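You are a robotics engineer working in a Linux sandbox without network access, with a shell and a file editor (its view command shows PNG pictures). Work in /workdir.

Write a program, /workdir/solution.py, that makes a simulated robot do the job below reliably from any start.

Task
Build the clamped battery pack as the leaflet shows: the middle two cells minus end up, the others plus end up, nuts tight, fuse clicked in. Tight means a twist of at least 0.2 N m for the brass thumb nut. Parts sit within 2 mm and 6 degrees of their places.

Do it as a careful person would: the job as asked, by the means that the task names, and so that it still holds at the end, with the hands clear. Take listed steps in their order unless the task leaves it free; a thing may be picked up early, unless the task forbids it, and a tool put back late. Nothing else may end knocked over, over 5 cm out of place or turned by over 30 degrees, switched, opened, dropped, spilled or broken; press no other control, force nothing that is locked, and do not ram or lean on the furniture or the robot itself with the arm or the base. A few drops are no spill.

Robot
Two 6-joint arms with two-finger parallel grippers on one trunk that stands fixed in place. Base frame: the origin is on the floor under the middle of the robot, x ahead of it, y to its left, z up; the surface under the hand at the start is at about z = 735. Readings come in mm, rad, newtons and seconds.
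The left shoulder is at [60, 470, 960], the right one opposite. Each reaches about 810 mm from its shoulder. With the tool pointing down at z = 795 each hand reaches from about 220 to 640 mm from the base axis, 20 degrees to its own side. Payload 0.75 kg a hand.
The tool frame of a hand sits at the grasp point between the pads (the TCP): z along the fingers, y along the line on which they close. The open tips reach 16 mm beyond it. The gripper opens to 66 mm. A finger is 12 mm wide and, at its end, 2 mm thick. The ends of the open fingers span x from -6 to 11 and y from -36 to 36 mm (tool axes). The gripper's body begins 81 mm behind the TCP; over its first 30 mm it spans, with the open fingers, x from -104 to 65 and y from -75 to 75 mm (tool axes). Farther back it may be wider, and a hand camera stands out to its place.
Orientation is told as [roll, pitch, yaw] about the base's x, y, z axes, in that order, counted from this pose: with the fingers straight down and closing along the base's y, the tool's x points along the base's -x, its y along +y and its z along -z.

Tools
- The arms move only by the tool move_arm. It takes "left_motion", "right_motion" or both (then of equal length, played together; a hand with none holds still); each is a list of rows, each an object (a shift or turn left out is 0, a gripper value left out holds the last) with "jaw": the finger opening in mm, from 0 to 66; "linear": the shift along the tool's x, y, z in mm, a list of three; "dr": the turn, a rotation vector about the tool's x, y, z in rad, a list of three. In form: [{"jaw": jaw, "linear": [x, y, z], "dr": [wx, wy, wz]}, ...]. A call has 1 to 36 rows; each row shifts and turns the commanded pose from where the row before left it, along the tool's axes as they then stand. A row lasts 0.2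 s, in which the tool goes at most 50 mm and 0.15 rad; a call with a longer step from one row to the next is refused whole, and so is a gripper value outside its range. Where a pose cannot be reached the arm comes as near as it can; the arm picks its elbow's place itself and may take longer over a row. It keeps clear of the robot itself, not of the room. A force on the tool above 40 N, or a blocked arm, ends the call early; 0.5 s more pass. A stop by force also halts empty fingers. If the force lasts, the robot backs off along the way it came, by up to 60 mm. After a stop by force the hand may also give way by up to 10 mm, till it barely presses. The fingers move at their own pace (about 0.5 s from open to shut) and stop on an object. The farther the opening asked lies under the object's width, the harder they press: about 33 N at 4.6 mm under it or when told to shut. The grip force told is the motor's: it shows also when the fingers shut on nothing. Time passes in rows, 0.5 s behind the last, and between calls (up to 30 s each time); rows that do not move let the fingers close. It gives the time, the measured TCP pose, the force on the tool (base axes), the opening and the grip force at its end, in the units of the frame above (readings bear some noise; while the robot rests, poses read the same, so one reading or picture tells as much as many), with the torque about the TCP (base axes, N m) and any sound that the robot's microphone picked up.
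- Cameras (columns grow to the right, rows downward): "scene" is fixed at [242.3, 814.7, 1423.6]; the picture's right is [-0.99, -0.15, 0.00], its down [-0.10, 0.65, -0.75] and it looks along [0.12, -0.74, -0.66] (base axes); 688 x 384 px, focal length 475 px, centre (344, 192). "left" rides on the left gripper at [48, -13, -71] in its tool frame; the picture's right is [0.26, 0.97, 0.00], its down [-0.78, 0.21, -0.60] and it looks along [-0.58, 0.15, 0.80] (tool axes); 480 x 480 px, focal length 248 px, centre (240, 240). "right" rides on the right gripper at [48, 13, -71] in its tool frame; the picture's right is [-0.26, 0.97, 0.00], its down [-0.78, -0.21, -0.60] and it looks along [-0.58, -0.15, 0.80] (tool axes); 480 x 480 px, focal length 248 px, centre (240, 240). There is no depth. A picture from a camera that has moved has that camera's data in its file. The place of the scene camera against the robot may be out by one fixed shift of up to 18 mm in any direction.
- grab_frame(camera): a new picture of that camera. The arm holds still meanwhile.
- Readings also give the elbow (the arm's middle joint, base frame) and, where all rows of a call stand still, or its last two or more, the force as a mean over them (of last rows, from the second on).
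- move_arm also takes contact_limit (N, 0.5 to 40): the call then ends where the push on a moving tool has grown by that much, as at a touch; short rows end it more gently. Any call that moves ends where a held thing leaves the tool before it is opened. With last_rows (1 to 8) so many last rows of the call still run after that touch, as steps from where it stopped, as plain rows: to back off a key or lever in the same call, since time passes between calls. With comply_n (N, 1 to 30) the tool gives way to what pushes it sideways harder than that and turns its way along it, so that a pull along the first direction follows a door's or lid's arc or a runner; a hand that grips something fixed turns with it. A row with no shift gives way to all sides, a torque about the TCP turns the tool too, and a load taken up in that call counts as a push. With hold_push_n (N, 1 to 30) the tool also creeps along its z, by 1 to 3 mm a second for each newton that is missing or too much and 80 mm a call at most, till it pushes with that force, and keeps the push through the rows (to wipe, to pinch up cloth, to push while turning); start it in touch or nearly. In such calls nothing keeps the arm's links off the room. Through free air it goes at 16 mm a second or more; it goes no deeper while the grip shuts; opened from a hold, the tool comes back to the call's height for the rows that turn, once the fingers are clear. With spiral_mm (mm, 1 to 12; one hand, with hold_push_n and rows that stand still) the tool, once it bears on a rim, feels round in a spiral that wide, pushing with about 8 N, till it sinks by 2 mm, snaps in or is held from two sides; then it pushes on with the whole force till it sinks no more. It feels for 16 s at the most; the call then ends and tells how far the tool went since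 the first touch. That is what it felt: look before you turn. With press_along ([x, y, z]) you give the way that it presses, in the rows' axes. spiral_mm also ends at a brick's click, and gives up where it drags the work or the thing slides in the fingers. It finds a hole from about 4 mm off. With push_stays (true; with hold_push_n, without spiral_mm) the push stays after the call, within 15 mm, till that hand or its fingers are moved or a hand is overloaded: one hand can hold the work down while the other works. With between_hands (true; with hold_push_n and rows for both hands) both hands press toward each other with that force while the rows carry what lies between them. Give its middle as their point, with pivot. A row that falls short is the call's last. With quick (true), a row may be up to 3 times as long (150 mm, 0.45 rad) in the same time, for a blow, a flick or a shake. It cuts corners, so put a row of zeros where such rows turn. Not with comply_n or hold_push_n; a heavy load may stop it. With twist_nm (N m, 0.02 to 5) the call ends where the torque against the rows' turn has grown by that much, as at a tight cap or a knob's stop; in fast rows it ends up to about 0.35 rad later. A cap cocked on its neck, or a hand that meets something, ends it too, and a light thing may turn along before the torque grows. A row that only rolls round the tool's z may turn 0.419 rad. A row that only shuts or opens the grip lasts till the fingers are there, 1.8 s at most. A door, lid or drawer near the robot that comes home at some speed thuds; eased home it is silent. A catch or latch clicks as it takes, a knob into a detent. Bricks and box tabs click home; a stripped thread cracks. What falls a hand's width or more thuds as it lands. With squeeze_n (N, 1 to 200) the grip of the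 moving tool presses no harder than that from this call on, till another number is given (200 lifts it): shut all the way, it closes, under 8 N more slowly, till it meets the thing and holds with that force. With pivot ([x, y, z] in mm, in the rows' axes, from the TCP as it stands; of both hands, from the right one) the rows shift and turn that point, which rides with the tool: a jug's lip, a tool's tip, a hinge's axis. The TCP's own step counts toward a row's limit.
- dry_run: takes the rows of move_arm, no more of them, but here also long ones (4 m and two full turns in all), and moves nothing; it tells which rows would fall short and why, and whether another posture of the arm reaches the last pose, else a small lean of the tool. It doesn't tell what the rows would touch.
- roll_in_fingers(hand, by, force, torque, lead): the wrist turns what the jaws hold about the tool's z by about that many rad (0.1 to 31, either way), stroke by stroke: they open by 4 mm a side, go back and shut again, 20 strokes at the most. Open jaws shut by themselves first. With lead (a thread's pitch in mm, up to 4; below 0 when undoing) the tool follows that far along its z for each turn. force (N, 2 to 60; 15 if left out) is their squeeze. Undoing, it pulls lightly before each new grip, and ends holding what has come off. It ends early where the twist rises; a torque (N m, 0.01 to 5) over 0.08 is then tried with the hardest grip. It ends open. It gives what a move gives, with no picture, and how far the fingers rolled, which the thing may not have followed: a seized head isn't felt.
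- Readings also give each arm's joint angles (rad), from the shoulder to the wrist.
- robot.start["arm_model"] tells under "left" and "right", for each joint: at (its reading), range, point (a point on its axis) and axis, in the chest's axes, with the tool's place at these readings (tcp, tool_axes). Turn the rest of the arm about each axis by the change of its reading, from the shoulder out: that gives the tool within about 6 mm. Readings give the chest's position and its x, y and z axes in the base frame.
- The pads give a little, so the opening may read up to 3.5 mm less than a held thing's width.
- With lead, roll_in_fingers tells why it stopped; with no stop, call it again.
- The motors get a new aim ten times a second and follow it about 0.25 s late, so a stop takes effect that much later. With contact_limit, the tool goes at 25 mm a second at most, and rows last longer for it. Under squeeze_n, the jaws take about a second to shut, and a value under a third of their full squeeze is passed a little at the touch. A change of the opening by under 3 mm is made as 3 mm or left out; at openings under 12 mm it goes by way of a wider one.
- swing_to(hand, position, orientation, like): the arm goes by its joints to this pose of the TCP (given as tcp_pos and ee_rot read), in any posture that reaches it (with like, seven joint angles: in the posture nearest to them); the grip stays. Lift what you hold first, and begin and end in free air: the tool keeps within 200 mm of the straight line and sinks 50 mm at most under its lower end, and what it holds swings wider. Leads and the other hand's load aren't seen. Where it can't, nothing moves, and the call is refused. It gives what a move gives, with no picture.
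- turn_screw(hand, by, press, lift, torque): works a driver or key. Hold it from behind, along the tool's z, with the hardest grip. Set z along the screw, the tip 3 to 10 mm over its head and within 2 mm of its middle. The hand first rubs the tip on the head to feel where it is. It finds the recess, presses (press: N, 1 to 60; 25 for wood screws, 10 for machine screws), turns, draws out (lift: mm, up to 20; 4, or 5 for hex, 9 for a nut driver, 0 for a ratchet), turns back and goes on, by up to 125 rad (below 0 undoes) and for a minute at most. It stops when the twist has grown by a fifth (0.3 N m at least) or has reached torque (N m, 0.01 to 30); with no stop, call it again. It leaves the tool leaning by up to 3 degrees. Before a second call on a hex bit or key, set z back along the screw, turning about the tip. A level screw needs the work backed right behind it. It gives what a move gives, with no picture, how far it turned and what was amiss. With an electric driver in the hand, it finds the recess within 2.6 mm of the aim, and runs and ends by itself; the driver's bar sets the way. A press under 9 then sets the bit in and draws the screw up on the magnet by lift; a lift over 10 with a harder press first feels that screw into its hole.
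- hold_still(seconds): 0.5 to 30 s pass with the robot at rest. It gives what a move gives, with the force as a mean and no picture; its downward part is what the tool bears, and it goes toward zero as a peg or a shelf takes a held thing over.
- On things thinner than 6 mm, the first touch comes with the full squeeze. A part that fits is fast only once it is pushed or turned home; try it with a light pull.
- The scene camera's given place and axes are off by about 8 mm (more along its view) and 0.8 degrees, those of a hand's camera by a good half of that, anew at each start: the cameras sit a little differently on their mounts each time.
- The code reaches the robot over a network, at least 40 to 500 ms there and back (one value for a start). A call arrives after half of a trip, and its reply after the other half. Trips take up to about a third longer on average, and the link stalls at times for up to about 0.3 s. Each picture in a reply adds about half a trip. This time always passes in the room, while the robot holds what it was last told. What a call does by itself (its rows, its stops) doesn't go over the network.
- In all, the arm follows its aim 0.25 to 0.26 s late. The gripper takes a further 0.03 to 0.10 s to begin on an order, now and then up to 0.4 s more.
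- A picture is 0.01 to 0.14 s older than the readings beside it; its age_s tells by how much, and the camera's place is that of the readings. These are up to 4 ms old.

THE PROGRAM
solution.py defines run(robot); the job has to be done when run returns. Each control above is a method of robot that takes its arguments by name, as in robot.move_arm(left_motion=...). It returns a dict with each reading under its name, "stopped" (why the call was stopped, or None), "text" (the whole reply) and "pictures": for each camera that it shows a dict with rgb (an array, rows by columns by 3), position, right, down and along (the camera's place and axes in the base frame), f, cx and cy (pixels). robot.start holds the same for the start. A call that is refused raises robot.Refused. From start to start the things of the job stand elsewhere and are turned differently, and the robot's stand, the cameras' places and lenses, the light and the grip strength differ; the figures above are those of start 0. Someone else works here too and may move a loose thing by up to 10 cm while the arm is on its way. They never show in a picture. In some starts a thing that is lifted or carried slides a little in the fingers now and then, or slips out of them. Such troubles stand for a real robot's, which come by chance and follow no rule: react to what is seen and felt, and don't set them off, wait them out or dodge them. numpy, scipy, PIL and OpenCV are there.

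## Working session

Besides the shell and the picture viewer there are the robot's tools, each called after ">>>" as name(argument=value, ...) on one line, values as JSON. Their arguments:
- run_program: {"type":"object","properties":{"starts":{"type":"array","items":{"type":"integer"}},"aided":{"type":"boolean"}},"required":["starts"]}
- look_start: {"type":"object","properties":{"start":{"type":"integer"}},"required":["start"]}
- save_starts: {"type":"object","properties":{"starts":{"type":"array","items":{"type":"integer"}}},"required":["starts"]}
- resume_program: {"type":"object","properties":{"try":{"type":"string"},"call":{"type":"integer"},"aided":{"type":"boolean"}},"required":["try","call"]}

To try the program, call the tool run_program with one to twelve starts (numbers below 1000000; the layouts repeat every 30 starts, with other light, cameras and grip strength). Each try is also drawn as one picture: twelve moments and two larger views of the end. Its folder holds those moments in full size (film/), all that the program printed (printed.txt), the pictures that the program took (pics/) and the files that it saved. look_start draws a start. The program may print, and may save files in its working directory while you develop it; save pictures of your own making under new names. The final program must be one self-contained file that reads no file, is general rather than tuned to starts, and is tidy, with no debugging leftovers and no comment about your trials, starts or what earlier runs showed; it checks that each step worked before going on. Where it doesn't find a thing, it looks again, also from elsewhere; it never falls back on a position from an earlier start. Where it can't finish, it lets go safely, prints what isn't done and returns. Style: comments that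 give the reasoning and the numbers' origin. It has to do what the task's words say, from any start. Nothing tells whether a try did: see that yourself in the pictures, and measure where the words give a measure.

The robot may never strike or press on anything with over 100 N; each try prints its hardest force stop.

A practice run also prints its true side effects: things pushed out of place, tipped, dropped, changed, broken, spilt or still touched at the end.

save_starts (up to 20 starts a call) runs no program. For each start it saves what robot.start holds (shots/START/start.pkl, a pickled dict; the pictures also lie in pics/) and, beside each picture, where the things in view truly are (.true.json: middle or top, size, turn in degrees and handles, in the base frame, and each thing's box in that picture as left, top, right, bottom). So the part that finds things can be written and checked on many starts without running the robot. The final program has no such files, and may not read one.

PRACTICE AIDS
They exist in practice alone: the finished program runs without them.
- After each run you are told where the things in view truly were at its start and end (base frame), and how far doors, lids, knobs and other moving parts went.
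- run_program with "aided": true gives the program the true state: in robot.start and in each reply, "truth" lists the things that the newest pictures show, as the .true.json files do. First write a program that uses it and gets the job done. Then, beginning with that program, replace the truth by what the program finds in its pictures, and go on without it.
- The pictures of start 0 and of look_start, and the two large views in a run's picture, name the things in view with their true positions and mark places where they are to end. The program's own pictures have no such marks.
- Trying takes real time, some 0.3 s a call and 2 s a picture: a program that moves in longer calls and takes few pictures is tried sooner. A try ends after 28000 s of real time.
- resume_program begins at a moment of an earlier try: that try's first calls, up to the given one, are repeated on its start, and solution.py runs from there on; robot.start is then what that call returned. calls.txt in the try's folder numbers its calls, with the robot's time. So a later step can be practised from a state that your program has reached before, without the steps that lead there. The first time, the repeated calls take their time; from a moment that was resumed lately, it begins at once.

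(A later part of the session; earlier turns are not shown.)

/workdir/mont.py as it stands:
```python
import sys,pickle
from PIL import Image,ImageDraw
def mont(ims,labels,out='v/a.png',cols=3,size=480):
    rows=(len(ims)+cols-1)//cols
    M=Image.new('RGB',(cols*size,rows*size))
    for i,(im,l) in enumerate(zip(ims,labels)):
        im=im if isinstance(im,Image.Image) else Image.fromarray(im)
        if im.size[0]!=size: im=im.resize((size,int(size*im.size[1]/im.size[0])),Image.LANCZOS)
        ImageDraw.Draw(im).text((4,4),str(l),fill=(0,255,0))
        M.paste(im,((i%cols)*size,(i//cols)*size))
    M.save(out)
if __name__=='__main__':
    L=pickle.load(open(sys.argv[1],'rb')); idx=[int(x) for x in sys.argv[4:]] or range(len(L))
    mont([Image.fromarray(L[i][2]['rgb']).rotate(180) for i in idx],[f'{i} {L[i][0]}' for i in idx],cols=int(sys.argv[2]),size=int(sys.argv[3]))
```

```bash
cd /workdir && cat src/g_steps.py; cat lib.py rec.py
```

```text
# ---------------------------------------------------------------------------
# The job.
# ---------------------------------------------------------------------------
class Task:
    """One part to build in: its seat in the pack, and the height over that at which it must be lined up."""

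    def __init__(self, words, shape, seat, gate, on_rods=False):
        self.words, self.shape, self.seat, self.gate, self.on_rods = words, shape, seat, gate, on_rods
        self.bottom = carry(seat, shape.skin)[:, 2].min()
        self.rise = max(gate + 32, ROD_TOP + 22 - self.bottom)       # from here up it is clear of the pack

    def takes(self, thing):
        """Whether this loose thing will do.  A cell is not turned over: two of the six stand minus end up."""
        return thing.shape is self.shape and thing.seat is None and thing.pose[2, 2] * self.seat[2, 2] > -0.5


# The leaflet's steps.  Each seat's height is the sum of the parts under it.
TASKS = [
    Task('narrow plate into the base', NARROW, flat(-24, 0, 8), 2),
    Task('wide plate into the base', WIDE, flat(12, 0, 8), 2),
    Task('lower frame', LOWER, flat(0, 0, 12), 90, True),
    *(Task('cell, minus end up', CELL, flat(x, y, 12) @ END_OVER_END, 12) for x, y in SLOTS if x == 0),
    *(Task('cell, plus end up', CELL, flat(x, y, 12), 12) for x, y in SLOTS if x != 0),
    *(Task('sleeve', SLEEVE, flat(x, 0, 24), 78, True) for x in (-ROD_X, ROD_X)),
    Task('upper frame', UPPER, flat(0, 0, 70), 32, True),
    Task('wide plate into the upper frame', WIDE, flat(-12, 0, 77), 2),
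    Task('narrow plate into the upper frame', NARROW, flat(24, 0, 77), 2),
    Task('terminal plate', TERMINAL, flat(0, 0, 81), 21, True),
    *(Task('nut', NUT, flat(x, 0, 89), 13, True) for x in (-ROD_X, ROD_X)),
    Task('fuse', FUSE, flat(0, 0, 90), 10),
]
# Where a part that does not go in is tried next: again at the middle, then on two rings round it.
SEARCH = [(0, 0), (0, 0), *circle(0.9)[::3], *circle(1.7)[1::2]]


def looking(x, y, z, yaw, lean):
    """Hand pose whose camera looks toward `yaw`, with the fingers leaning that way; angles in degrees."""
    return pose((x, y, z), rot(Z * yaw * DEG) @ rot(-Y * lean * DEG) @ POINT_DOWN)


PARKED = {'left': looking(310, 470, 980, 0, -10), 'right': looking(310, -470, 980, 0, -10)}
# These cover the bench from two sides at least, and vary every joint for the sake of the calibration.
SURVEY = {'left': [(300, 400, 950, 0, -10), (470, 380, 940, -10, -10), (440, 150, 940, -25, -8), (290, 130, 950, -20, -10),
                   (380, 90, 930, 50, -5), (400, 250, 930, -110, 0), (520, 120, 930, -50, 12)],
          'right': [(300, -260, 950, 0, -10), (420, -100, 940, 20, 0), (290, -40, 950, 15, -8), (340, -40, 930, 95, 0),
                    (370, 40, 920, 60, 18), (480, -30, 920, 45, 18), (400, -100, 920, -45, 0)]}


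class Job:
    def __init__(self, robot):
        self.robot = robot
        self.arms = [Arm(robot, 'left'), Arm(robot, 'right')]
        self.world = World(self.arms)
        self.built = []          # the things in the pack, from the base up
        self.pack = None         # the pack's pose

    # ----- moving and looking -----

    def look(self, arm):
        if arm.held:
            arm.held.pose = arm.hand @ arm.held.grip
        return View(self.robot.grab_frame(camera=arm.side)['pictures'][arm.side], arm)

    def travel(self, arm, hand, jaw=None):
        """Go to a pose by a clear way, with the other arm parked."""
        for other in self.arms:
            if other is not arm and norm((other.hand - PARKED[other.side])[:3, 3]) > 40:
                other.follow(route(self.world, other, PARKED[other.side]))
        if jaw is not None and abs(jaw - arm.jaw) < 1:
            jaw = None
        if not arm.follow(route(self.world, arm, hand), jaw=jaw):
            raise Trouble(f'the {arm.side} arm was stopped on its way')

    def survey(self):
        """Learn where the cameras and the hands truly are, and find all the parts."""
        world, views = self.world, []
        for arm in self.arms:
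            arm.jump(arm.joints_for(PARKED[arm.side]))
        for arm in self.arms:
            self.travel(arm, looking(*SURVEY[arm.side][0]))
            fingers = []
            for jaw in (20, 35, 50):
                arm.grip(jaw)
                fingers.append(self.look(arm))
            arm.mount = find_mount(fingers, arm.sign)
            own = []
            for place in SURVEY[arm.side]:
                self.travel(arm, looking(*place), WIDEST)
                own.append(self.look(arm))
            arm.wood = find_wood(own)
            views += own
        world.find_bearings(views)
        for shape in COUNTS:
            world.discover(shape, views)
            if shape in (TERMINAL, CELL, FUSE):
                world.calibrate()
        world.chart(views)
        for shape in world.missing():
            self.search(shape, [thing.middle for thing in world.all(shape)][:1])

    def views_of(self, point, count=2):
        """Pictures of a point on the bench from 170 mm off, from sides as different as can be had."""
        point = np.append(point[:2], TABLE)
        hands = np.array([looking(*point, *angles) @ pose((20, 0, -170)) for angles in grid(range(0, 360, 30), [0, 15, 30])])
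        arm = min(self.arms, key=lambda arm: np.sort(strain(arm, hands))[4])
        costs, points = strain(arm, hands), np.vstack([self.world.solids(None), self.world.relief])
        costs += [(30 - room(arm, hand, WIDEST, points)) / 3 for hand in hands]
        views = []
        while len(views) < count and costs.min() < np.inf:
            hand = hands[costs.argmin()]
            self.travel(arm, hand, WIDEST)
            views.append(self.look(arm))
            costs += 3 * (1 + hands[:, :3, 0] @ hand[:3, 0]) ** 2
        return views

    def search(self, shape, likely):
        """Look for missing things of a shape: round the likely points first, then all over the bench."""
        points = list(grid([340, 520], [-220, -40, 140, 320]))
        if likely:
            points.sort(key=lambda point: norm(point - likely[0][:2]))
        for point in likely + points:
            views = self.views_of(point)
            for usual in (True, False):
                if shape in self.world.missing():
                    self.world.discover(shape, views, usual)
            if shape not in self.world.missing():
                return
        raise Trouble(f'a {shape.name} is nowhere to be seen')

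    def find_again(self, thing):
        self.world.touch(thing)
        self.world.things.remove(thing)
        self.search(thing.shape, [thing.middle])

    # ----- taking and setting down -----

    def pick(self, thing, move):
        """Take a thing as planned.  Tells whether it did; if not, what is known of the thing has changed."""
        arm, world, planned = move.arm, self.world, thing.pose
        skew = inv(planned) @ move.start
        jaw = opening(move.width + 20 * norm(rotvec(skew)))
        self.travel(arm, move.start @ move.grip @ pose(-Z * HOVER), jaw)
        view = self.look(arm)
        fit = world.sight(view, thing, 8, sink=1.5)
        if not good(fit, 0.7, 0.25):
            self.find_again(thing)
            return False
        thing.pose = levelled(fit.pose, planned)
        if world.orient(thing, [view]):
            return False
        if thing in world.stays and norm((thing.pose - planned)[:3, 3]) < 4:
            thing.fits.append(fit)
            world.calibrate()
        world.touch(thing)
        thing.pose = pose(fit.pose[:3, 3], levelled(fit.pose, planned)[:3, :3])
        hand = thing.pose @ skew @ move.grip
        arm.land(hand, 1.5, 0.6 if thing.shape in (NARROW, WIDE) else 1.2, -hand[:3, 2] * 10)
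        arm.grip(0)
        if not -4.5 < arm.jaw - move.width < 2:       # the pads give by up to 3.5 mm
            arm.grip(jaw)
            arm.line(hand @ pose(-Z * HOVER))
            return False
        # Closing has centred the thing between the fingers and squared it to them.
        off = unstep(inv(hand) @ arm.hand) * (1, 0, 1, 0, 1, 0)
        arm.held, thing.grip = thing, inv(move.grip @ step(off))
        arm.line(drawn_in(arm, pose(Z * 30) @ arm.hand))
        return True

    def check_held(self, view):
        """Measure anew how the thing sits in the fingers."""
        arm, thing = view.arm, view.arm.held
        fit = view.sight_held(thing.shape, thing.grip)
        if not good(fit, 0.55, 0.1):
            raise Trouble(f'the {thing.shape.name} is not in the fingers as it was')
        thing.pose, thing.grip = fit.pose, inv(arm.hand) @ fit.pose

    def let_go(self, arm, play):
        arm.held.pose, arm.held.grip, arm.held = arm.hand @ arm.held.grip, None, None
        arm.grip(opening(arm.jaw + 2, play))

    def set_down(self, thing, move):
        """Stand the held thing on the bench, and see that it stands there."""
        arm = move.arm
        self.travel(arm, drawn_in(arm, pose(Z * 35) @ move.end @ inv(thing.grip)))
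        self.check_held(self.look(arm))
        hand = move.end @ inv(thing.grip)
        arm.line(pose(Z * 8) @ hand)
        arm.line(pose(-Z * 2) @ hand, 3)
        self.let_go(arm, PICK_PLAY)
        thing.pose = levelled(thing.pose, move.end)
        arm.line(hand @ pose(-Z * HOVER))
        fit = self.world.sight(self.look(arm), thing, 6)
        if good(fit, 0.7, 0.25):
            thing.pose, thing.fits = levelled(fit.pose, move.end), [fit]
            self.world.stays.append(thing)
        else:
            self.find_again(thing)

    # ----- the pack -----

    def move_pack(self, pack):
        self.pack = pack
        for thing in self.built:
            thing.pose = pack @ thing.seat

    @property
    def deck(self):
        """The uppermost big part in the pack, which is what shows best of it."""
        return [thing for thing in self.built if thing.shape in SLABS][-1]

    def sight_pack(self, view, task, span=None):
        """Measure the pack's pose: afresh within `span` mm, or else as a small correction."""
        world, deck = self.world, self.deck
        blockers = world.blockers(deck, deck.pose)
        if span:
            fit = world.sight(view, deck, span, sink=1.5)
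        else:
            fit = view.refine(deck.shape, deck.pose, spread(0.7, (0.003, 0.003, 0.006)), blockers)
        if not good(fit, 0.65, 0.15):
            return False
        self.move_pack(fit.pose @ inv(deck.seat))
        if task.on_rods and deck.shape is not BASE:      # the frames have 0.6 mm of play on the rods
            blockers = [(thing.shape, thing.pose) for thing in self.built[1:] + [view.arm.held] if thing]
            fit = view.refine(RODS, self.pack, spread((0.5, 0.5, 0.2), (0.001, 0.001, 0.008)), blockers)
            if good(fit, 0.5, 0.02):
                self.move_pack(fit.pose)
        return True

    def vantage(self, view, hand):
        """A pose near this one from which the pack shows well past the fingers and what they hold."""
        arm, deck = view.arm, self.deck
        mount = inv(arm.hand) @ view.camera

        def worth(at):
            camera = inv(at @ mount)
            others = [(thing.shape, camera @ thing.pose) for thing in self.built if thing is not deck]
            others.append((arm.held.shape, inv(mount) @ arm.held.grip))
            weights = view.outline(deck.shape, camera @ deck.pose, others)[3]
            return min(weights.sum(), 220) - 0.6 * norm((at - hand)[:3, 3]) if arm.reaches(at, 0.02) else -np.inf

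        across = [-90, -60, -30, 0, 30, 60, 90]
        return max(pose(grid(across, across, [0])) @ hand, key=worth)

    def build_in(self, task, thing, move):
        """Bring the held thing to its seat and let go of it there."""
        arm = move.arm
        seat = inv(self.pack) @ move.end
        over = lambda height, aside=(0, 0): self.pack @ pose((*aside, height)) @ seat @ inv(thing.grip)
        view = self.look(arm)
        self.check_held(view)
        self.travel(arm, self.vantage(view, drawn_in(arm, over(task.rise))))
        view = self.look(arm)
        self.check_held(view)
        if not self.sight_pack(view, task, 8):
            raise Trouble('the pack is not where it was')
        arm.line(drawn_in(arm, over(task.rise)), 15)
        arm.line(over(task.gate + 30))
        view = self.look(arm)
        self.check_held(view)
        self.sight_pack(view, task)
        if task.gate > 5:
            aside = self.peck(arm, task, over)
            self.lower(arm, lambda height: over(height, aside), task.gate - 4)
        else:
            arm.land(over(0), 0.4, 3, Z * 6, tries=6)
        self.let_go(arm, PLACE_PLAY)
        thing.seat = seat
        arm.line(pose(Z * 45) @ arm.hand, 6)
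        view = self.look(arm)
        self.sight_pack(view, task, 4)
        fit = view.sight(thing.shape, self.pack @ seat, 3, 2.5, 0.03, self.world.blockers(thing, thing.pose))
        self.check_seated(task, thing, fit)
        self.built.append(thing)
        self.move_pack(self.pack)
        arm.line(drawn_in(arm, pose(Z * max(0, TABLE + ROD_TOP + 25 - arm.hand[2, 3])) @ arm.hand))

    def check_seated(self, task, thing, fit):
        pass

    def peck(self, arm, task, over):
        """Get the held thing started in its hole or on its rods.  Gives the shift at which it went in."""
        for aside in SEARCH:
            arm.land(over(task.gate + 3, aside), 0.4, 1.5)
            arm.line(over(task.gate - 5.5, aside), 3)
            if (arm.hand - over(task.gate))[2, 3] < -3:
                return aside
        raise Trouble(f'the {task.shape.name} does not go in')

    def lower(self, arm, over, height):
        """Go down to the seat in stages, so that a jam builds up no more than about 15 N."""
        for level in np.linspace(height, -1, int(height / 8) + 2)[1:]:
            arm.line(over(level), 4)
            if (arm.hand - over(max(level, 0)))[2, 3] > 3:
                raise Trouble('it has jammed')

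    def choose(self, task):
        """A thing for a task, a move for it, and whether that ends in the pack or on the way there."""
        seat = self.pack @ task.seat
        things = [thing for thing in self.world.things if task.takes(thing)]
        options = [(thing, plan_move(self.world, thing, thing.pose, seat, task.gate + 30), True) for thing in things]
        if min((move.cost for _, move, _ in options if move), default=np.inf) > RELAY_COST + 3:
            thing = min(things, key=lambda thing: norm(thing.middle - seat[:3, 3]))
            for skew in (0, 20 * DEG, -20 * DEG):
                if not skew or not any(move for _, move, _ in options):
                    options.append((thing, plan_relay(self.world, thing, seat, task.gate + 30, skew), False))
        options = [option for option in options if option[1]]
        if not options:
            raise Trouble(f'no hand can take the {task.shape.name}')
        return min(options, key=lambda option: option[1].cost)

    def do(self, task):
        for _ in range(6):
            thing, move, final = self.choose(task)
            if self.pick(thing, move):
                if final:
                    return self.build_in(task, thing, move)
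                self.set_down(thing, move)
        raise Trouble(f'the {task.shape.name} could not be built in')

    def place_base(self):
        for _ in range(4):
            base = self.world.all(BASE)[0]
            move = plan_site(self.world, base, TASKS)
            if move and self.pick(base, move):
                self.set_down(base, move)
                move = None
            if not move:
                base = self.world.all(BASE)[0]
                self.world.touch(base)
                base.seat, self.built, self.pack = pose(), [base], base.pose
                return
        raise Trouble('the base could not be moved within reach')
import glob,pickle,sys,time
exec(compile(''.join(open(p).read() for p in sorted(glob.glob('/workdir/src/[a-y]_*.py'))),'/workdir/solution.py','exec'))
from mont import mont
from scipy.spatial import cKDTree
np.set_printoptions(suppress=True,linewidth=200)
class Fake:
    start=None
def fake_arm(side):
    a=Arm.__new__(Arm); a.side=side; a.sign=1 if side=='left' else -1; a.errors=np.zeros(14); a.mount=None; a.held=None; return a
def mkview(a,d):
    a.joints=d['q']; a.jaw=d['jaw']; return View(d['pic'],a)
def draw(v,items,size=480,crop=True,col=(0,255,0)):
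    uv=np.vstack([v.outline(sh,T)[1] for sh,T in items]+[np.zeros((0,2))])
    if crop and len(uv):
        lo,hi=uv.min(0)-10,uv.max(0)+10; side=(hi-lo).max(); lo=(lo+hi-side)/2
    else: lo,side=np.zeros(2),480
    M=np.array([[-1,0,lo[0]+side],[0,-1,lo[1]+side]])*(size/side); im=cv2.warpAffine(v.rgb,M,(size,size),flags=cv2.INTER_CUBIC)
    for p in uv@M[:,:2].T+M[:,2]: cv2.circle(im,tuple((p*16).astype(int)),12 if crop else 6,col,-1,cv2.LINE_AA,4)
    return im
SHP={'pack base':BASE,'lower cell frame':LOWER,'upper cell frame':UPPER,'terminal plate':TERMINAL,'narrow copper plate':NARROW,'wide copper plate':WIDE,'pack cell':CELL,'spacer sleeve':SLEEVE,'brass thumb nut':NUT}
def truths(D):
    S={}
    for d in D:
        for t in d.get('truth') or []:
            if t['name'] in SHP: S[t['name'],tuple(t['centre'])]=(SHP[t['name']],flat(*t['centre'][:2],t['foot_top_z'][0],t['yaw']*DEG))
    return list(S.values())
class Stay:
    def __init__(s,sh,p): s.shape,s.pose,s.fits=sh,p,[]
def load010(st):
    D=pickle.load(open(f'/workdir/runs/010_start{st}/log.pkl','rb'))[:-1]; M=pickle.load(open('/workdir/mounts010.pkl','rb'))
    A=[fake_arm(s) for s in('left','right')]
    for a in A: a.mount=M[st,a.side]
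    return A,[mkview(A[d['side']=='right'],d) for d in D if d['tag']=='view'],truths(D)
def setwood(A,V):
    for a in A:
        W=[]
        for v in V:
            if v.arm is a:
                c=carry(inv(v.camera),grid(np.arange(280,620,10),np.arange(0,350,10),[735])); uv=v.pixels(c); u=(uv[v.shows(uv)&(c[:,2]>10)]+.5).astype(int); W.append(v.smooth[u[:,1],u[:,0]])
        a.wood=np.median(np.log(np.vstack(W)+4),0).astype('f4')
BYNAME={s.name:s for s in COUNTS}
def world010(st):
    A,V,T=load010(st); e,th=pickle.load(open(f'/workdir/v/w{st}.pkl','rb')); W=World(A); W.things=[Thing(BYNAME[n],p) for n,p in th]
    for a,x in zip(A,e): a.errors=x
    setwood(A,V); P=np.array([W.all(sh)[0].pose[:2,3] for sh in SLABS]); Q=np.array([[p[:2,3] for s,p in T if s is sh][0] for sh in SLABS])
    p,q=P-P.mean(0),Q-Q.mean(0); a=math.atan2((q[:,0]*p[:,1]-q[:,1]*p[:,0]).sum(),(p*q).sum()); M=flat(*P.mean(0),0,a)@flat(*-Q.mean(0))
    return A,V,[(s,M@p) for s,p in T],W
def measure(make,d,items,rounds=4,free=None,sink=.7,lean=.004):
    """items: [view, pose(base frame), blockers]"""
    free=free or list(d)
    for _ in range(rounds):
        Hs=np.eye(len(free))*.3; gs=np.zeros(len(free)); sh=make(d); alt=[make({**d,k:d[k]+1e-5}) for k in free]; Q=[]
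        for v,at,bl in items:
            f=v.sight(sh,at,3,sink,lean,bl)
            if not good(f,.65,.4): continue
            T=f.place; eye=inv(T)[:3,3]; P,uv,n,W=v.outline(sh,T,[(o,inv(v.camera)@p) for o,p in bl]); allP=sh.samples(eye)[0]; idx=cKDTree(allP).query(P)[1]; off,c=v.seek_edges(uv,n,2)
            AP=[a.samples(eye)[0] for a in alt]
            if any(len(a)!=len(allP) for a in AP): continue
            res=lambda P,T:(v.pixels(carry(T,P))*n).sum(1); r0=res(P,T)
            Jp=np.array([(res(a[idx],T)-r0)/1e-5 for a in AP]).T; Jt=np.array([(res(P,T@step(e*1e-5))-r0)/1e-5 for e in np.eye(6)]).T
            w=np.sqrt(W*c**2/(c**2+25)/(1+(off/.6)**2))[:,None]; ax=np.kron(np.eye(2),f.pose[:3,:3]); Pr=ax.T@spread((9,9,sink),(lean,lean,1))@ax
            Jp=Jp*w;Jt=Jt*w;r=off*w[:,0]; Htt=inv(Jt.T@Jt+Pr); gt=Jt.T@r-Pr@unstep(inv(at)@f.pose); B=Jp.T@Jt
            Hs+=Jp.T@Jp-B@Htt@B.T; gs+=Jp.T@r-B@Htt@gt; Q.append(f)
        for k,x in zip(free,np.linalg.solve(Hs,gs)): d[k]+=x
    print(len(Q),'share %.2f'%np.mean([f.share for f in Q]),{k:f'{d[k]:.2f}±{e:.2f}' for k,e in zip(free,np.sqrt(np.diag(inv(Hs))))}); return Q
import pickle
def recs(run):
    f=open(f'/workdir/runs/{run}/rec.pkl','rb'); out=[]
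    while True:
        try: out.append(pickle.load(f))
        except EOFError: return out
```

```bash
cd /workdir && ls runs/015_start7 runs/015_start7/pics | head -80; cat runs/015_start7/log.txt | cut -c1-150
```

```text
runs/015_start7:
calls.txt
ck-1.pkl
ck0.pkl
ck1.pkl
ck2.pkl
ck3.pkl
ck4.pkl
ck5.pkl
ck6.pkl
ck7.pkl
ck8.pkl
ck9.pkl
film
film.png
log.txt
pics
printed.txt
rec.pkl
solution.py

runs/015_start7/pics:
000_left.json
000_left.png
000_right.json
000_right.png
000_scene.json
000_scene.png
006_left.json
006_left.png
008_left.json
008_left.png
010_left.json
010_left.png
013_left.json
013_left.png
015_left.json
015_left.png
018_left.json
018_left.png
020_left.json
020_left.png
023_left.json
023_left.png
027_left.json
027_left.png
030_left.json
030_left.png
036_right.json
036_right.png
038_right.json
038_right.png
040_right.json
040_right.png
043_right.json
043_right.png
046_right.json
046_right.png
048_right.json
048_right.png
051_right.json
051_right.png
053_right.json
053_right.png
056_right.json
056_right.png
059_right.json
059_right.png
063_left.json
063_left.png
068_left.json
068_left.png
071_left.json
071_left.png
074_left.json
074_left.png
079_left.json
079_left.png
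083_left.json
083_left.png
   0      0 STEP -2 
   4      8   grip 20.00 19.90
   6      9   grip 35.00 34.80
   8     11   grip 50.00 49.90
  27     57   grip 20.00 19.90
  29     59   grip 35.00 34.80
  31     61   grip 50.00 49.90
  46     88 STEP -1 
  46     88 STEP 0 narrow plate into the base
  46     88  pick narrow plate [271.5,347.3,749.] left cost 5.11 w 46.00 lean 0 to [345.9,161.8,743.]
  50    132   land True 1 [-0.1,0.6,-0.1] F [1.4,-0.5,3.6]
  51    134   grip 0.00 44.90
  52    135   picked True narr:0.96/1.00 [0.5,-0.,-1.2]
  53    135   held narr:0.98/0.78 [-1.2,-0.,2.8,-0.,-1.8,0.]
  53    135   vantage [-31.4,-28.6,0.]
  55    140   held narr:1.00/0.79 [0.2,0.,-0.6,0.1,0.4,-0.1]
  55    140   pack True narr:1.00/0.79 base:0.96/0.81 [-0.6,0.9,1.4,0.3,0.2,0.1]
  58    144   held narr:0.85/0.80 [-1.,-0.1,1.7,0.,-1.1,0.]
  58    144   pack True narr:0.85/0.80 base:0.91/0.77 [0.7,0.3,0.1,-0.1,-0.2,-0.1]
  59    147   land True 1 [0.2,-0.3,-0.7] F [1.1,0.,2.4]
  60    148   grip 51.90 51.70
  62    150   pack True base:0.91/0.77 base:0.92/0.87 [-0.8,-0.7,-0.1,-0.1,0.2,0.2]
  62    150   seated narr:0.98/0.64 [1.9,-0.3,1.3,-0.1,0.6,0.]
  63    153 STEP 1 wide plate into the base
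  63    153  pick wide plate [282.4,400.2,749.] left cost 5.37 w 46.00 lean 0 to [310.7,159.6,744.3]
  67    162   land True 2 [0.8,0.2,0.3] F [0.9,-1.7,3.8]
  68    164   grip 0.00 45.10
  69    165   picked True wide:0.74/1.00 [0.1,-0.5,-1.4]
  70    165   held wide:0.99/0.78 [0.8,-0.,-0.4,-0.2,0.2,-0.1]
  70    165   vantage [-58.5,32.8,0.]
  72    173   held wide:0.85/0.80 [0.8,0.,0.5,0.,-2.9,0.1]
  72    173   pack True wide:0.85/0.80 base:0.91/0.74 [0.3,-0.1,0.5,-0.1,-0.2,0.]
  75    178   held wide:0.77/0.79 [-0.7,0.,0.8,0.,-2.8,-0.]
  75    178   pack True wide:0.77/0.79 base:0.93/0.68 [-0.6,0.3,0.5,-0.,0.3,-0.]
  80    186   land True 5 [0.2,0.2,0.] F [-2.,3.,3.5]
  81    187   grip 52.10 52.10
  83    190   pack True base:0.93/0.68 base:0.97/0.86 [-0.3,-0.9,-0.9,-0.1,-0.,-0.4]
  83    190   seated wide:0.91/0.95 [-0.5,1.,0.9,0.,1.4,-0.1]
  84    192 STEP 2 lower frame
  84    192  pick lower frame [400.3,383.1,741.] left cost 2.41 w 56.00 lean 10 to [323.2,160.9,748.4]
  87    201   land True 1 [0.1,-0.4,-0.3] F [1.,-1.6,2.8]
  88    202   grip 0.00 55.50
  89    204   picked True lowe:0.90/1.00 [0.3,0.2,0.]
  90    204   held lowe:0.84/0.94 [0.4,0.1,0.1,0.3,0.1,-0.1]
  90    204   vantage [-33.6,-88.7,0.]
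  92    210   held lowe:0.87/0.94 [-0.1,-0.,-0.1,0.1,0.,0.]
  92    210   pack True lowe:0.87/0.94 base:0.92/0.85 [0.2,0.7,0.4,0.1,-0.1,0.1]
  95    213   held lowe:0.87/0.94 [-0.,0.,-0.,0.,0.,0.]
  95    213   pack False lowe:0.87/0.94 base:None [0.,0.,0.,-0.,0.,-0.]
  99    220   land False 4 [-0.6,0.5,-0.7] F [0.9,-0.5,2.3]
 100    221   line z102.0 [-0.4,0.1,-0.6] F [0.6,-0.5,2.6]
 101    222   line z95.6 [-0.6,0.,0.2] F [0.8,-1.,3.1]
 102    224   line z87.7 [-0.8,0.6,-0.5] F [1.1,-1.2,2.3]
 103    225   line z79.8 [-0.2,-0.1,-0.5] F [2.,-0.5,2.3]
 104    226   line z71.9 [0.,0.8,-1.4] F [0.6,-0.5,2.8]
 105    227   line z64.0 [1.7,-2.,0.1] F [-2.8,3.2,2.2]
 106    228   line z56.1 [0.5,-0.5,0.6] F [1.7,-1.5,2.9]
 107    230   line z48.2 [-0.1,-0.1,-0.8] F [-0.2,0.9,2.5]
 108    231   line z40.3 [-0.3,0.2,-0.8] F [0.,0.9,2.1]
 109    232   line z32.4 [0.,0.,-0.5] F [0.9,-1.,2.3]
 110    233   line z24.4 [-0.,0.1,-1.] F [0.3,-0.3,1.6]
 111    235   line z16.5 [0.5,-0.7,1.4] F [-0.1,1.3,8.2]
 112    236   grip 62.60 62.50
 114    238   pack True base:None base:0.72/0.16 [1.4,0.7,0.5,-0.1,-0.,0.3]
 114    238   seated lowe:0.95/0.93 [-2.1,0.1,0.8,0.5,1.1,-0.2]
 115    241 STEP 3 cell, minus end up
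 115    241  pick cell [322.7,62.8,771.5] left cost 0.79 w 18.00 lean 0 to [320.9,171.3,814.3]
 118    247   land True 1 [-0.3,0.8,-0.8] F [0.6,-1.,2.7]
 119    249   grip 0.00 16.90
 120    250   picked True cell:0.52/0.92 [0.6,-0.7,-1.6]
 121    250   held cell:0.97/0.69 [0.3,0.3,-0.5,0.4,1.7,-0.]
 121    250   vantage [0.,0.,0.]
 123    254   held cell:0.96/0.70 [-0.5,0.1,0.8,0.2,0.1,-0.]
 123    254   pack True cell:0.96/0.70 lowe:0.98/0.84 [-1.7,0.3,0.4,-0.,0.1,-0.3]
 126    258   held cell:0.98/0.70 [0.6,-0.1,-0.7,0.2,0.3,-0.]
 126    258   pack True cell:0.98/0.70 lowe:0.96/0.71 [0.1,-0.1,0.1,-0.,0.1,-0.]
 128    261   land True 2 [0.3,-0.1,-1.8] F [-0.5,-1.1,2.3]
 129    262   line z74.7 [-0.7,0.2,-0.8] F [0.2,1.1,2.8]
 130    263   line z71.7 [-0.3,-0.6,-0.4] F [-4.4,6.9,1.9]
 131    264   line z67.2 [-0.8,-0.3,-0.5] F [1.3,-0.8,3.7]
 132    265   grip 23.90 23.90
 134    268   pack True lowe:0.96/0.71 lowe:0.95/0.78 [-0.7,0.5,0.4,-0.1,0.4,-0.4]
 134    268   seated cell:0.96/0.96 [1.,0.8,2.8,1.3,-0.9,-0.3]
 135    269 STEP 4 cell, minus end up
 135    269  pick cell [325.5,-31.,771.5] left cost 1.08 w 18.00 lean 0 to [323.4,146.6,815.2]
 138    278   land True 1 [0.1,-0.1,-0.2] F [1.,-2.1,3.6]
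 139    279   grip 0.00 16.60
 140    280   picked True cell:0.70/0.92 [0.3,-0.8,-1.5]
 141    280   held cell:0.96/0.70 [0.4,0.3,-0.2,0.3,2.,-0.]
 141    280   vantage [0.,0.,0.]
 143    287   held cell:0.96/0.70 [-0.7,0.2,1.,0.1,-0.1,-0.]
 143    287   pack True cell:0.96/0.70 lowe:0.89/0.88 [-0.3,-0.1,0.2,0.2,-0.,-0.1]
 146    290   held cell:0.98/0.70 [0.3,-0.,-0.5,0.1,0.1,-0.]
 146    290   pack True cell:0.98/0.70 lowe:0.78/0.79 [-0.2,0.,0.3,0.1,-0.,-0.1]
 150    297   land False 4 [-1.,1.2,-2.1] F [-0.3,-0.3,2.4]
 151    298   line z77.1 [0.9,-1.6,1.8] F [-4.2,5.1,6.4]
 152    299   line z74.1 [-0.5,-1.,-1.3] F [1.,-2.,3.2]
 153    300   line z69.6 [0.1,-0.5,-1.] F [-0.3,-2.,2.6]
 154    302   grip 23.90 23.90
 156    304   pack True lowe:0.78/0.79 lowe:0.87/0.77 [0.6,-1.,-0.4,0.3,0.1,-0.2]
 156    304   seated cell:0.95/0.94 [1.2,1.,3.4,0.6,-1.4,-0.6]
 157    306 STEP 5 cell, plus end up
 157    306  pick cell [362.2,-11.3,771.5] left cost 1.48 w 18.00 lean 0 to [347.4,172.7,750.7]
 160    314   land True 1 [-1.,1.1,-0.] F [1.7,-2.4,2.]
 161    315   grip 0.00 16.90
 162    317   picked True cell:0.98/0.97 [0.7,-0.3,-2.4]
 163    317   held cell:0.91/0.69 [-0.8,0.3,-0.9,-0.2,-1.9,-0.]
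 163    317   vantage [0.,0.,0.]
 165    324   held cell:1.00/0.69 [0.3,0.2,0.8,0.,2.6,-0.]
 165    324   pack True cell:1.00/0.69 lowe:0.86/0.76 [-0.1,0.6,-0.7,-0.,0.1,0.2]
 168    327   held cell:0.96/0.70 [0.1,0.,-0.2,-0.,-0.3,-0.]
 168    327   pack True cell:0.96/0.70 lowe:0.83/0.63 [-0.3,-0.1,-0.1,-0.,0.1,-0.]
 169    330   land True 1 [-0.2,0.3,-0.8] F [0.7,-1.4,3.]
 170    331   line z75.0 [-0.4,0.1,-0.3] F [1.3,-0.8,3.4]
 171    332   line z72.0 [0.3,-0.4,-0.2] F [-4.3,5.8,1.6]
 172    333   line z67.5 [0.3,0.3,0.1] F [-0.6,0.5,2.1]
 173    334   grip 23.90 23.90
 175    337   pack True lowe:0.83/0.63 lowe:0.89/0.64 [0.3,0.1,0.5,0.,0.4,0.]
 175    337   seated cell:0.82/0.90 [-3.4,1.,2.8,0.1,-1.3,0.2]
 176    338 STEP 6 cell, plus end up
 176    338  pick cell [285.5,42.8,771.5] left cost 7.12 w 18.00 lean 0 to [348.,148.2,750.7]
 179    346   land True 1 [-0.5,0.5,-0.8] F [1.9,-2.2,2.7]
 180    347   grip 0.00 16.90
 181    348   picked True cell:0.80/0.97 [0.2,-0.4,-1.7]
 182    348   held cell:0.94/0.71 [1.,0.1,-2.2,-0.2,0.2,-0.]
 182    348   vantage [0.,0.,0.]
 184    353   held cell:0.98/0.68 [-1.5,0.3,3.2,0.1,0.6,0.]
 184    353   pack True cell:0.98/0.68 lowe:0.90/0.73 [-0.4,-0.2,-0.5,0.1,0.2,-0.1]
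 187    357   held cell:0.95/0.71 [-0.1,0.1,0.2,0.,-0.,-0.]
 187    357   pack True cell:0.95/0.71 lowe:0.88/0.55 [-0.1,0.1,0.1,0.,0.1,0.1]
 191    363   land False 4 [-1.3,0.3,-1.7] F [0.7,-1.3,3.]
 192    365   line z77.1 [-0.2,0.3,-0.4] F [0.6,0.3,2.6]
 193    366   line z74.1 [0.3,-0.5,-0.] F [-3.2,4.4,1.]
 194    367   line z69.6 [-0.3,-0.6,0.1] F [1.6,-1.8,5.2]
 195    368   grip 23.90 23.90
 197    370   pack True lowe:0.88/0.55 lowe:0.93/0.53 [0.2,-0.2,-0.4,0.,0.,0.1]
 197    370   seated cell:0.95/0.89 [0.2,-3.1,-3.6,2.2,-0.3,0.2]
 198    372 STEP 7 cell, plus end up
 198    372  pick cell [305.6,5.9,771.5] left cost 1.46 w 18.00 lean 0 to [299.6,171.,748.4]
 203    382   land True 3 [-1.,0.8,-0.1] F [0.1,-0.4,3.2]
 204    383   grip 0.00 16.80
 205    384   picked True cell:0.88/0.97 [-0.5,-0.3,-2.2]
 206    384   held cell:0.97/0.71 [0.9,0.1,-2.4,-0.3,0.6,-0.]
 206    384   vantage [-30.,1.,0.]
 208    392   held cell:0.97/0.71 [-0.6,0.1,2.,0.3,1.4,-0.]
 208    392   pack True cell:0.97/0.71 lowe:0.92/0.68 [0.1,0.1,0.3,0.,0.,0.1]
 211    396   held cell:0.99/0.74 [-0.6,0.1,0.7,-0.1,-1.1,-0.]
 211    396   pack True cell:0.99/0.74 lowe:0.94/0.47 [-0.1,0.2,-0.1,-0.,-0.,-0.1]
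 215    402   land False 4 [-0.3,1.3,-2.1] F [0.5,-0.3,2.3]
 216    403   line z75.1 [0.1,-0.,-0.4] F [0.5,1.3,2.]
 217    404   line z72.1 [-0.1,-0.,-0.6] F [1.6,-1.4,2.5]
 218    405   line z67.6 [-0.3,-0.2,-0.3] F [2.3,-1.4,3.4]
 219    406   grip 24.00 24.10
 221    409   pack True lowe:0.94/0.47 lowe:0.95/0.49 [0.2,0.1,-0.,-0.,-0.,0.]
 221    409   seated cell:0.97/0.92 [-1.1,-1.3,-1.8,0.3,-0.,-0.1]
 222    410 STEP 8 cell, plus end up
 222    410  pick cell [342.4,25.8,771.5] left cost 6.88 w 18.00 lean 0 to [300.1,146.6,748.8]
 225    418   land True 1 [-1.1,0.7,-0.6] F [1.2,-1.4,3.5]
 226    419   grip 0.00 17.00
 227    420   picked True cell:0.76/0.97 [-0.,0.4,-1.7]
 228    420   held cell:0.94/0.70 [1.,0.,-2.4,-0.5,0.3,-0.]
 228    420   vantage [-21.9,-20.5,0.]
 230    425   held cell:0.95/0.67 [-0.5,0.,0.6,-0.3,-0.4,-0.]
 230    425   pack True cell:0.95/0.67 lowe:0.94/0.63 [-0.2,0.2,0.1,-0.,0.1,-0.]
 233    429   held cell:0.91/0.67 [0.3,-0.,-0.4,-0.1,0.4,0.]
 233    429   pack True cell:0.91/0.67 lowe:0.92/0.41 [0.8,0.,0.,-0.,0.,-0.]
 236    434   land True 3 [-0.3,-0.2,-1.9] F [0.4,-1.5,3.8]
 237    436   line z72.4 [0.,-0.2,-0.5] F [1.5,-0.4,2.6]
 238    436   line z69.4 [-0.2,-0.1,0.] F [-1.2,2.4,2.9]
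 239    438   line z64.9 [0.1,-0.6,1.7] F [1.1,0.5,9.]
 240    439   grip 23.90 23.90
 242    442   pack True lowe:0.92/0.41 lowe:0.96/0.42 [-0.,0.4,0.,-0.,0.,-0.1]
 242    442   seated cell:0.96/0.92 [1.6,-0.1,-2.6,1.2,1.1,0.5]
 243    443 STEP 9 sleeve
 243    443  pick sleeve [420.3,249.4,758.] left cost 1.15 w 16.00 lean 0 to [372.7,160.3,763.1]
 249    457   land True 4 [-2.,-1.6,-0.6] F [1.4,-1.1,2.8]
 250    458   grip 0.00 14.60
 251    459   picked True slee:0.92/1.00 [-0.1,0.3,-0.]
 252    459   held slee:0.93/0.60 [-0.6,-0.,0.8,0.,-0.5,0.]
 252    459   vantage [30.,-0.9,0.]
 254    466   held slee:0.89/0.60 [0.4,-0.,-0.4,-0.1,0.2,0.]
 254    466   pack True lowe:0.95/0.50 rods:0.64/0.54 [-1.1,-0.1,0.,-0.,0.,-0.2]
 257    469   held slee:0.90/0.60 [-0.,0.,-0.2,-0.2,-0.1,-0.]
 257    469   pack True lowe:0.82/0.46 rods:0.87/0.46 [0.,0.5,-0.6,-0.,-0.1,-0.1]
 261    475   land False 4 [-0.8,-0.6,-0.7] F [1.1,-1.3,2.4]
 262    477   line z131.3 [-0.4,-1.5,1.6] F [1.9,-1.9,14.5]
 263    478   line z125.3 [0.2,-2.3,7.4] F [0.1,-1.2,19.4]
 263    478 FAIL 9 Trouble('it has jammed')
Traceback (most recent call last):
  File "solution.py", line 1699, in run
    job.survey() if k==-2 else job.place_base() if k==-1 else job.do(TASKS[k])
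                                                              ~~~~~~^^^^^^^^^^
  File "solution.py", line 1602, in do
    return self.build_in(task, thing, move)
           ~~~~~~~~~~~~~^^^^^^^^^^^^^^^^^^^
  File "solution.py", line 1549, in build_in
    self.lower(arm, lambda height: over(height, aside), task.gate - 4)
    ~~~~~~~~~~^^^^^^^^^^^^^^^^^^^^^^^^^^^^^^^^^^^^^^^^^^^^^^^^^^^^^^^^
  File "solution.py", line 1580, in lower
    raise Trouble('it has jammed')
<run_path>.Trouble: it has jammed
```

```bash
cd /workdir && head -20 runs/015_start7/calls.txt | cut -c1-200; ls runs/015_start7/pics/*.png | sed 's/.*\///' | tr '\n' ' '; cat runs/015_start7/pics/006_left.json | head -c 900; grep -c . runs/015_start7/calls.txt; grep grab runs/015_start7/calls.txt | wc -l
```

```text
1 1.5 s swing_to
2 3.9 s swing_to
3 6.5 s move_arm
4 7.6 s move_arm
5 7.9 s grab_frame
6 9.2 s move_arm
7 9.4 s grab_frame
8 10.8 s move_arm
9 11.0 s grab_frame
10 13.4 s move_arm
11 13.6 s grab_frame
12 18.1 s move_arm
13 18.3 s grab_frame
14 21.8 s move_arm
15 22.1 s grab_frame
16 25.7 s move_arm
17 26.0 s grab_frame
18 30.2 s move_arm
19 30.5 s grab_frame
20 38.6 s move_arm
000_left.png 000_right.png 000_scene.png 006_left.png 008_left.png 010_left.png 013_left.png 015_left.png 018_left.png 020_left.png 023_left.png 027_left.png 030_left.png 036_right.png 038_right.png 040_right.png 043_right.png 046_right.png 048_right.png 051_right.png 053_right.png 056_right.png 059_right.png 063_left.png 068_left.png 071_left.png 074_left.png 079_left.png 083_left.png 088_left.png 091_left.png 094_left.png 103_left.png 107_left.png 111_left.png 114_left.png 117_left.png 138_left.png 141_left.png 146_left.png 148_left.png 151_left.png 160_left.png 164_left.png 168_left.png 170_left.png 174_left.png 184_left.png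 188_left.png 192_left.png 194_left.png 197_left.png 205_left.png 208_left.png 213_left.png 215_left.png 218_left.png 229_left.png 232_left.png 238_left.png 241_left.png 244_left.png 254_left.png 258_left.png 262_left.png 264_left.png 267_left.png 277_left.png 280_left.png 287_left.png 290_left.png 293_left.png {"position": [272.2, 386.7, 1043.0], "right": [-0.2556, 0.9658, 0.0453], "down": [0.8666, 0.2081, 0.4535], "along": [0.4286, 0.1552, -0.8901], "f": 248.2, "cx": 240.0, "cy": 240.0, "age_s": 0.1}263
69
```

```bash
cd /workdir && cat runs/015_start11/log.txt | cut -c1-130 | head -120
```

```text
   0      0 STEP -2 
   4      7   grip 20.00 20.20
   6      8   grip 35.00 35.20
   8      9   grip 50.00 50.20
  27     53   grip 20.00 20.50
  29     54   grip 35.00 35.50
  31     56   grip 50.00 50.60
  46     81 STEP -1 
  46     81  pick base [399.2,32.2,786.] left cost 0.90 w 5.80 lean 0 to [325.,32.,735.]
  51    128   land True 2 [0.2,0.2,1.1] F [1.1,-2.2,2.8]
  52    128   grip 0.00 4.80
  53    130   picked True base:0.60/0.87 [0.,-0.5,2.]
  53    130  set_down [325.,32.,735.] 0
  56    141   held base:0.93/0.65 [-0.,-0.1,0.,0.1,-0.4,-0.1]
  58    143   line z80.8 [0.,0.9,4.2] F [-3.3,2.8,11.3]
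  59    145   grip 16.80 16.60
  61    147 STEP 0 narrow plate into the base
  61    147  pick narrow plate [305.,188.2,749.] left cost 5.19 w 46.00 lean 0 to [300.7,32.9,743.]
  67    161   land False 4 [-2.7,1.8,-1.6] F [-2.8,4.1,4.3]
  68    162   grip 0.00 44.80
  69    164   picked True narr:0.91/1.00 [0.,0.2,-0.1]
  70    164   held narr:1.00/0.78 [-2.,-0.,0.9,0.2,-2.,-0.2]
  70    164   vantage [-30.1,29.9,0.]
  72    170   held narr:0.98/0.79 [-0.3,-0.,0.5,0.1,0.1,-0.]
  72    170   pack True narr:0.98/0.79 base:0.90/0.76 [0.2,0.4,2.4,0.2,0.1,-0.2]
  75    174   held narr:0.85/0.80 [-0.8,0.,1.3,0.,-1.5,0.]
  75    174   pack True narr:0.85/0.80 base:0.94/0.75 [-0.3,-0.2,0.3,-0.1,0.,0.1]
  81    182   land False 6 [-0.7,0.7,0.5] F [-1.9,5.1,5.1]
  82    183   grip 51.80 51.80
  84    186   pack True base:0.94/0.75 base:0.94/0.84 [0.6,-4.6,-0.5,-0.1,-0.,0.5]
  84    186   seated narr:1.00/0.64 [3.,-3.7,1.1,-0.2,0.2,-0.7]
  85    188 STEP 1 wide plate into the base
  85    188  pick wide plate [305.5,242.2,749.] left cost 5.53 w 46.00 lean 0 to [337.2,28.7,745.2]
  89    198   land True 2 [-1.1,1.5,0.2] F [-3.6,2.,3.7]
  90    199   grip 0.00 45.10
  91    201   picked True wide:0.70/1.00 [-0.1,0.,-0.5]
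  92    201   held wide:1.00/0.77 [-1.1,0.1,-0.9,0.1,-0.3,-0.]
  92    201   vantage [-59.7,30.5,0.]
  94    208   held wide:1.00/0.75 [-0.1,-0.1,-0.3,0.,0.4,-0.2]
  94    208   pack True wide:1.00/0.75 base:0.86/0.77 [-0.1,-0.4,0.5,-0.1,-0.1,0.]
  97    212   held wide:0.75/0.75 [1.,-0.2,0.5,0.,-3.,0.3]
  97    212   pack True wide:0.75/0.75 base:0.95/0.64 [-0.4,-0.3,0.2,0.1,0.2,-0.1]
 100    216   land True 3 [0.4,0.4,2.8] F [-2.2,2.7,7.3]
 101    218   grip 52.10 52.20
 103    221   pack True base:0.95/0.64 base:0.95/0.80 [-0.5,0.8,-1.6,0.1,0.2,0.2]
 103    221   seated wide:0.98/0.71 [-0.5,-0.1,-0.7,0.4,0.9,0.2]
 104    223 STEP 2 lower frame
 104    223  pick lower frame [401.1,335.9,741.] left cost 2.65 w 56.00 lean 10 to [324.3,28.7,748.3]
 107    232   land True 1 [1.,0.2,0.6] F [1.3,-1.5,3.1]
 108    234   grip 0.00 55.70
 109    235   picked True lowe:0.91/1.00 [0.1,0.2,0.8]
 110    235   held lowe:0.75/0.94 [-0.3,0.3,-0.,0.4,-0.4,0.3]
 110    235   vantage [-31.6,-89.5,0.]
 112    241   held lowe:0.86/0.94 [-0.2,-0.3,-0.6,0.4,0.6,-0.2]
 112    241   pack True lowe:0.86/0.94 base:0.87/0.85 [0.7,-0.4,0.8,-0.1,-0.1,-0.1]
 115    244   held lowe:0.85/0.94 [0.,-0.,-0.,0.2,0.,0.]
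 115    244   pack False lowe:0.85/0.94 base:None [-0.,-0.,0.,-0.,0.,-0.]
 119    250   land False 4 [-0.7,1.7,-4.9] F [2.8,-5.3,2.1]
 120    251   line z102.3 [-0.7,2.,-2.4] F [0.,0.1,1.4]
 121    252   line z95.9 [-0.5,1.,-0.3] F [0.1,-0.6,3.2]
 122    253   line z88.0 [-0.2,0.7,0.5] F [0.6,-3.2,3.3]
 123    254   line z80.1 [-0.1,0.5,-1.] F [-0.4,0.1,2.7]
 124    255   line z72.2 [-0.1,1.,-0.8] F [-0.4,-0.4,2.1]
 125    256   line z64.3 [-0.2,0.7,-0.6] F [-0.4,0.4,2.7]
 126    257   line z56.4 [-0.2,0.9,-0.6] F [1.1,-3.2,3.2]
 127    258   line z48.5 [-0.9,1.4,-1.4] F [-2.9,4.2,1.4]
 128    259   line z40.6 [-0.4,1.3,-2.] F [-0.9,0.2,1.]
 129    260   line z32.6 [-0.9,1.6,-2.2] F [-3.1,6.1,2.5]
 130    261   line z24.7 [-0.1,0.8,-1.1] F [-1.2,-0.2,2.1]
 131    262   line z16.8 [0.2,-0.2,3.7] F [0.2,0.9,7.9]
 132    264   grip 62.70 62.70
 134    266   pack True base:None base:0.70/0.17 [-1.7,0.,0.5,0.2,-0.2,0.2]
 134    266   seated lowe:0.88/0.93 [-1.5,0.1,1.2,-0.2,-2.,-0.3]
 135    268 STEP 3 cell, minus end up
 135    268  pick cell [323.7,-48.2,771.5] right cost 0.82 w 18.00 lean 0 to [323.5,16.,814.5]
 140    283   land True 2 [0.6,0.,-1.5] F [1.2,1.6,2.5]
 141    284   grip 0.00 17.00
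 142    286   picked True cell:0.66/0.92 [0.7,0.9,-1.6]
 143    286   held cell:0.99/0.74 [-0.2,-0.2,0.3,-0.4,1.1,-0.]
 143    286   vantage [0.,0.,0.]
 145    290   held cell:0.99/0.74 [0.2,0.,-0.2,-0.3,0.4,0.]
 145    290   pack True cell:0.99/0.74 lowe:0.96/0.84 [1.4,0.1,-0.2,0.1,0.3,-0.6]
 148    293   held cell:0.99/0.74 [0.1,0.,-0.1,-0.1,0.2,0.]
 148    293   pack True cell:0.99/0.74 lowe:0.96/0.77 [0.6,0.3,0.6,0.1,0.2,-0.1]
 152    298   land False 4 [0.6,-0.4,-3.3] F [0.6,-0.1,2.4]
 153    300   line z73.8 [0.8,2.3,4.3] F [5.,7.2,2.]
 157    305   land False 4 [2.6,-1.2,-2.5] F [1.2,3.1,1.7]
 158    306   line z73.8 [3.3,0.6,4.1] F [4.7,6.9,6.5]
 162    312   land False 4 [0.2,-0.9,-1.7] F [2.7,3.8,2.8]
 163    313   line z73.8 [-0.,-0.7,-1.6] F [1.2,1.2,3.8]
 164    314   line z70.8 [-0.7,-0.3,0.3] F [1.,1.2,0.2]
 165    315   line z66.3 [-0.4,-0.8,-0.9] F [-0.2,0.3,5.]
 166    316   grip 24.00 24.00
 168    318   pack True lowe:0.96/0.77 lowe:0.94/0.83 [-0.1,0.2,-0.2,0.1,0.2,0.6]
 168    318   seated cell:0.95/0.96 [-0.3,-1.5,2.7,-1.6,0.6,-0.4]
 169    319 STEP 4 cell, minus end up
 169    319  pick cell [276.6,-128.9,771.5] right cost 1.13 w 18.00 lean 0 to [325.9,40.3,814.8]
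 172    327   land True 1 [-0.1,1.1,0.7] F [0.9,1.7,3.8]
 173    328   grip 0.00 17.00
 174    329   picked True cell:0.57/0.91 [0.7,0.4,-2.2]
 175    329   held cell:0.95/0.72 [0.3,-0.1,-1.1,-0.1,2.1,-0.]
 175    329   vantage [0.,0.,0.]
 177    336   held cell:1.00/0.72 [-0.5,-0.,0.6,-0.,-0.4,-0.]
 177    336   pack True cell:1.00/0.72 lowe:0.90/0.87 [0.1,0.8,-0.1,-0.,0.1,0.1]
 180    340   held cell:0.99/0.72 [-0.,-0.,0.1,-0.,0.,-0.]
 180    340   pack True cell:0.99/0.72 lowe:0.93/0.80 [0.2,0.,0.8,0.,0.2,0.]
 184    345   land False 4 [-1.,-2.6,-1.6] F [-2.1,-5.2,2.]
 185    347   line z76.8 [-0.9,-2.4,-6.3] F [-8.,-15.1,-0.3]
 186    348   line z73.8 [0.2,-1.,-1.5] F [4.2,7.9,-3.2]
 187    348   line z69.3 [0.8,0.1,1.7] F [7.6,14.7,-1.4]
 188    350   grip 24.00 24.00
 190    352   pack True lowe:0.93/0.80 lowe:0.87/0.81 [-0.4,-0.1,-0.7,0.2,0.1,-0.6]
 190    352   seated cell:0.94/0.94 [-0.,-2.6,3.6,-1.1,-0.4,-1.5]
 191    353 STEP 5 cell, plus end up
 191    353  pick cell [282.3,-45.6,771.5] left cost 1.42 w 18.00 lean 0 to [301.3,17.4,750.1]
 197    372   land True 3 [-0.3,0.1,-1.2] F [0.3,-2.2,3.1]
 198    373   grip 0.00 16.60
 199    374   picked True cell:0.67/0.97 [0.5,-0.8,-1.4]
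 200    374   held cell:0.85/0.67 [-0.,0.4,-0.4,0.3,1.7,-0.]
 200    374   vantage [-30.1,-29.9,0.]
```

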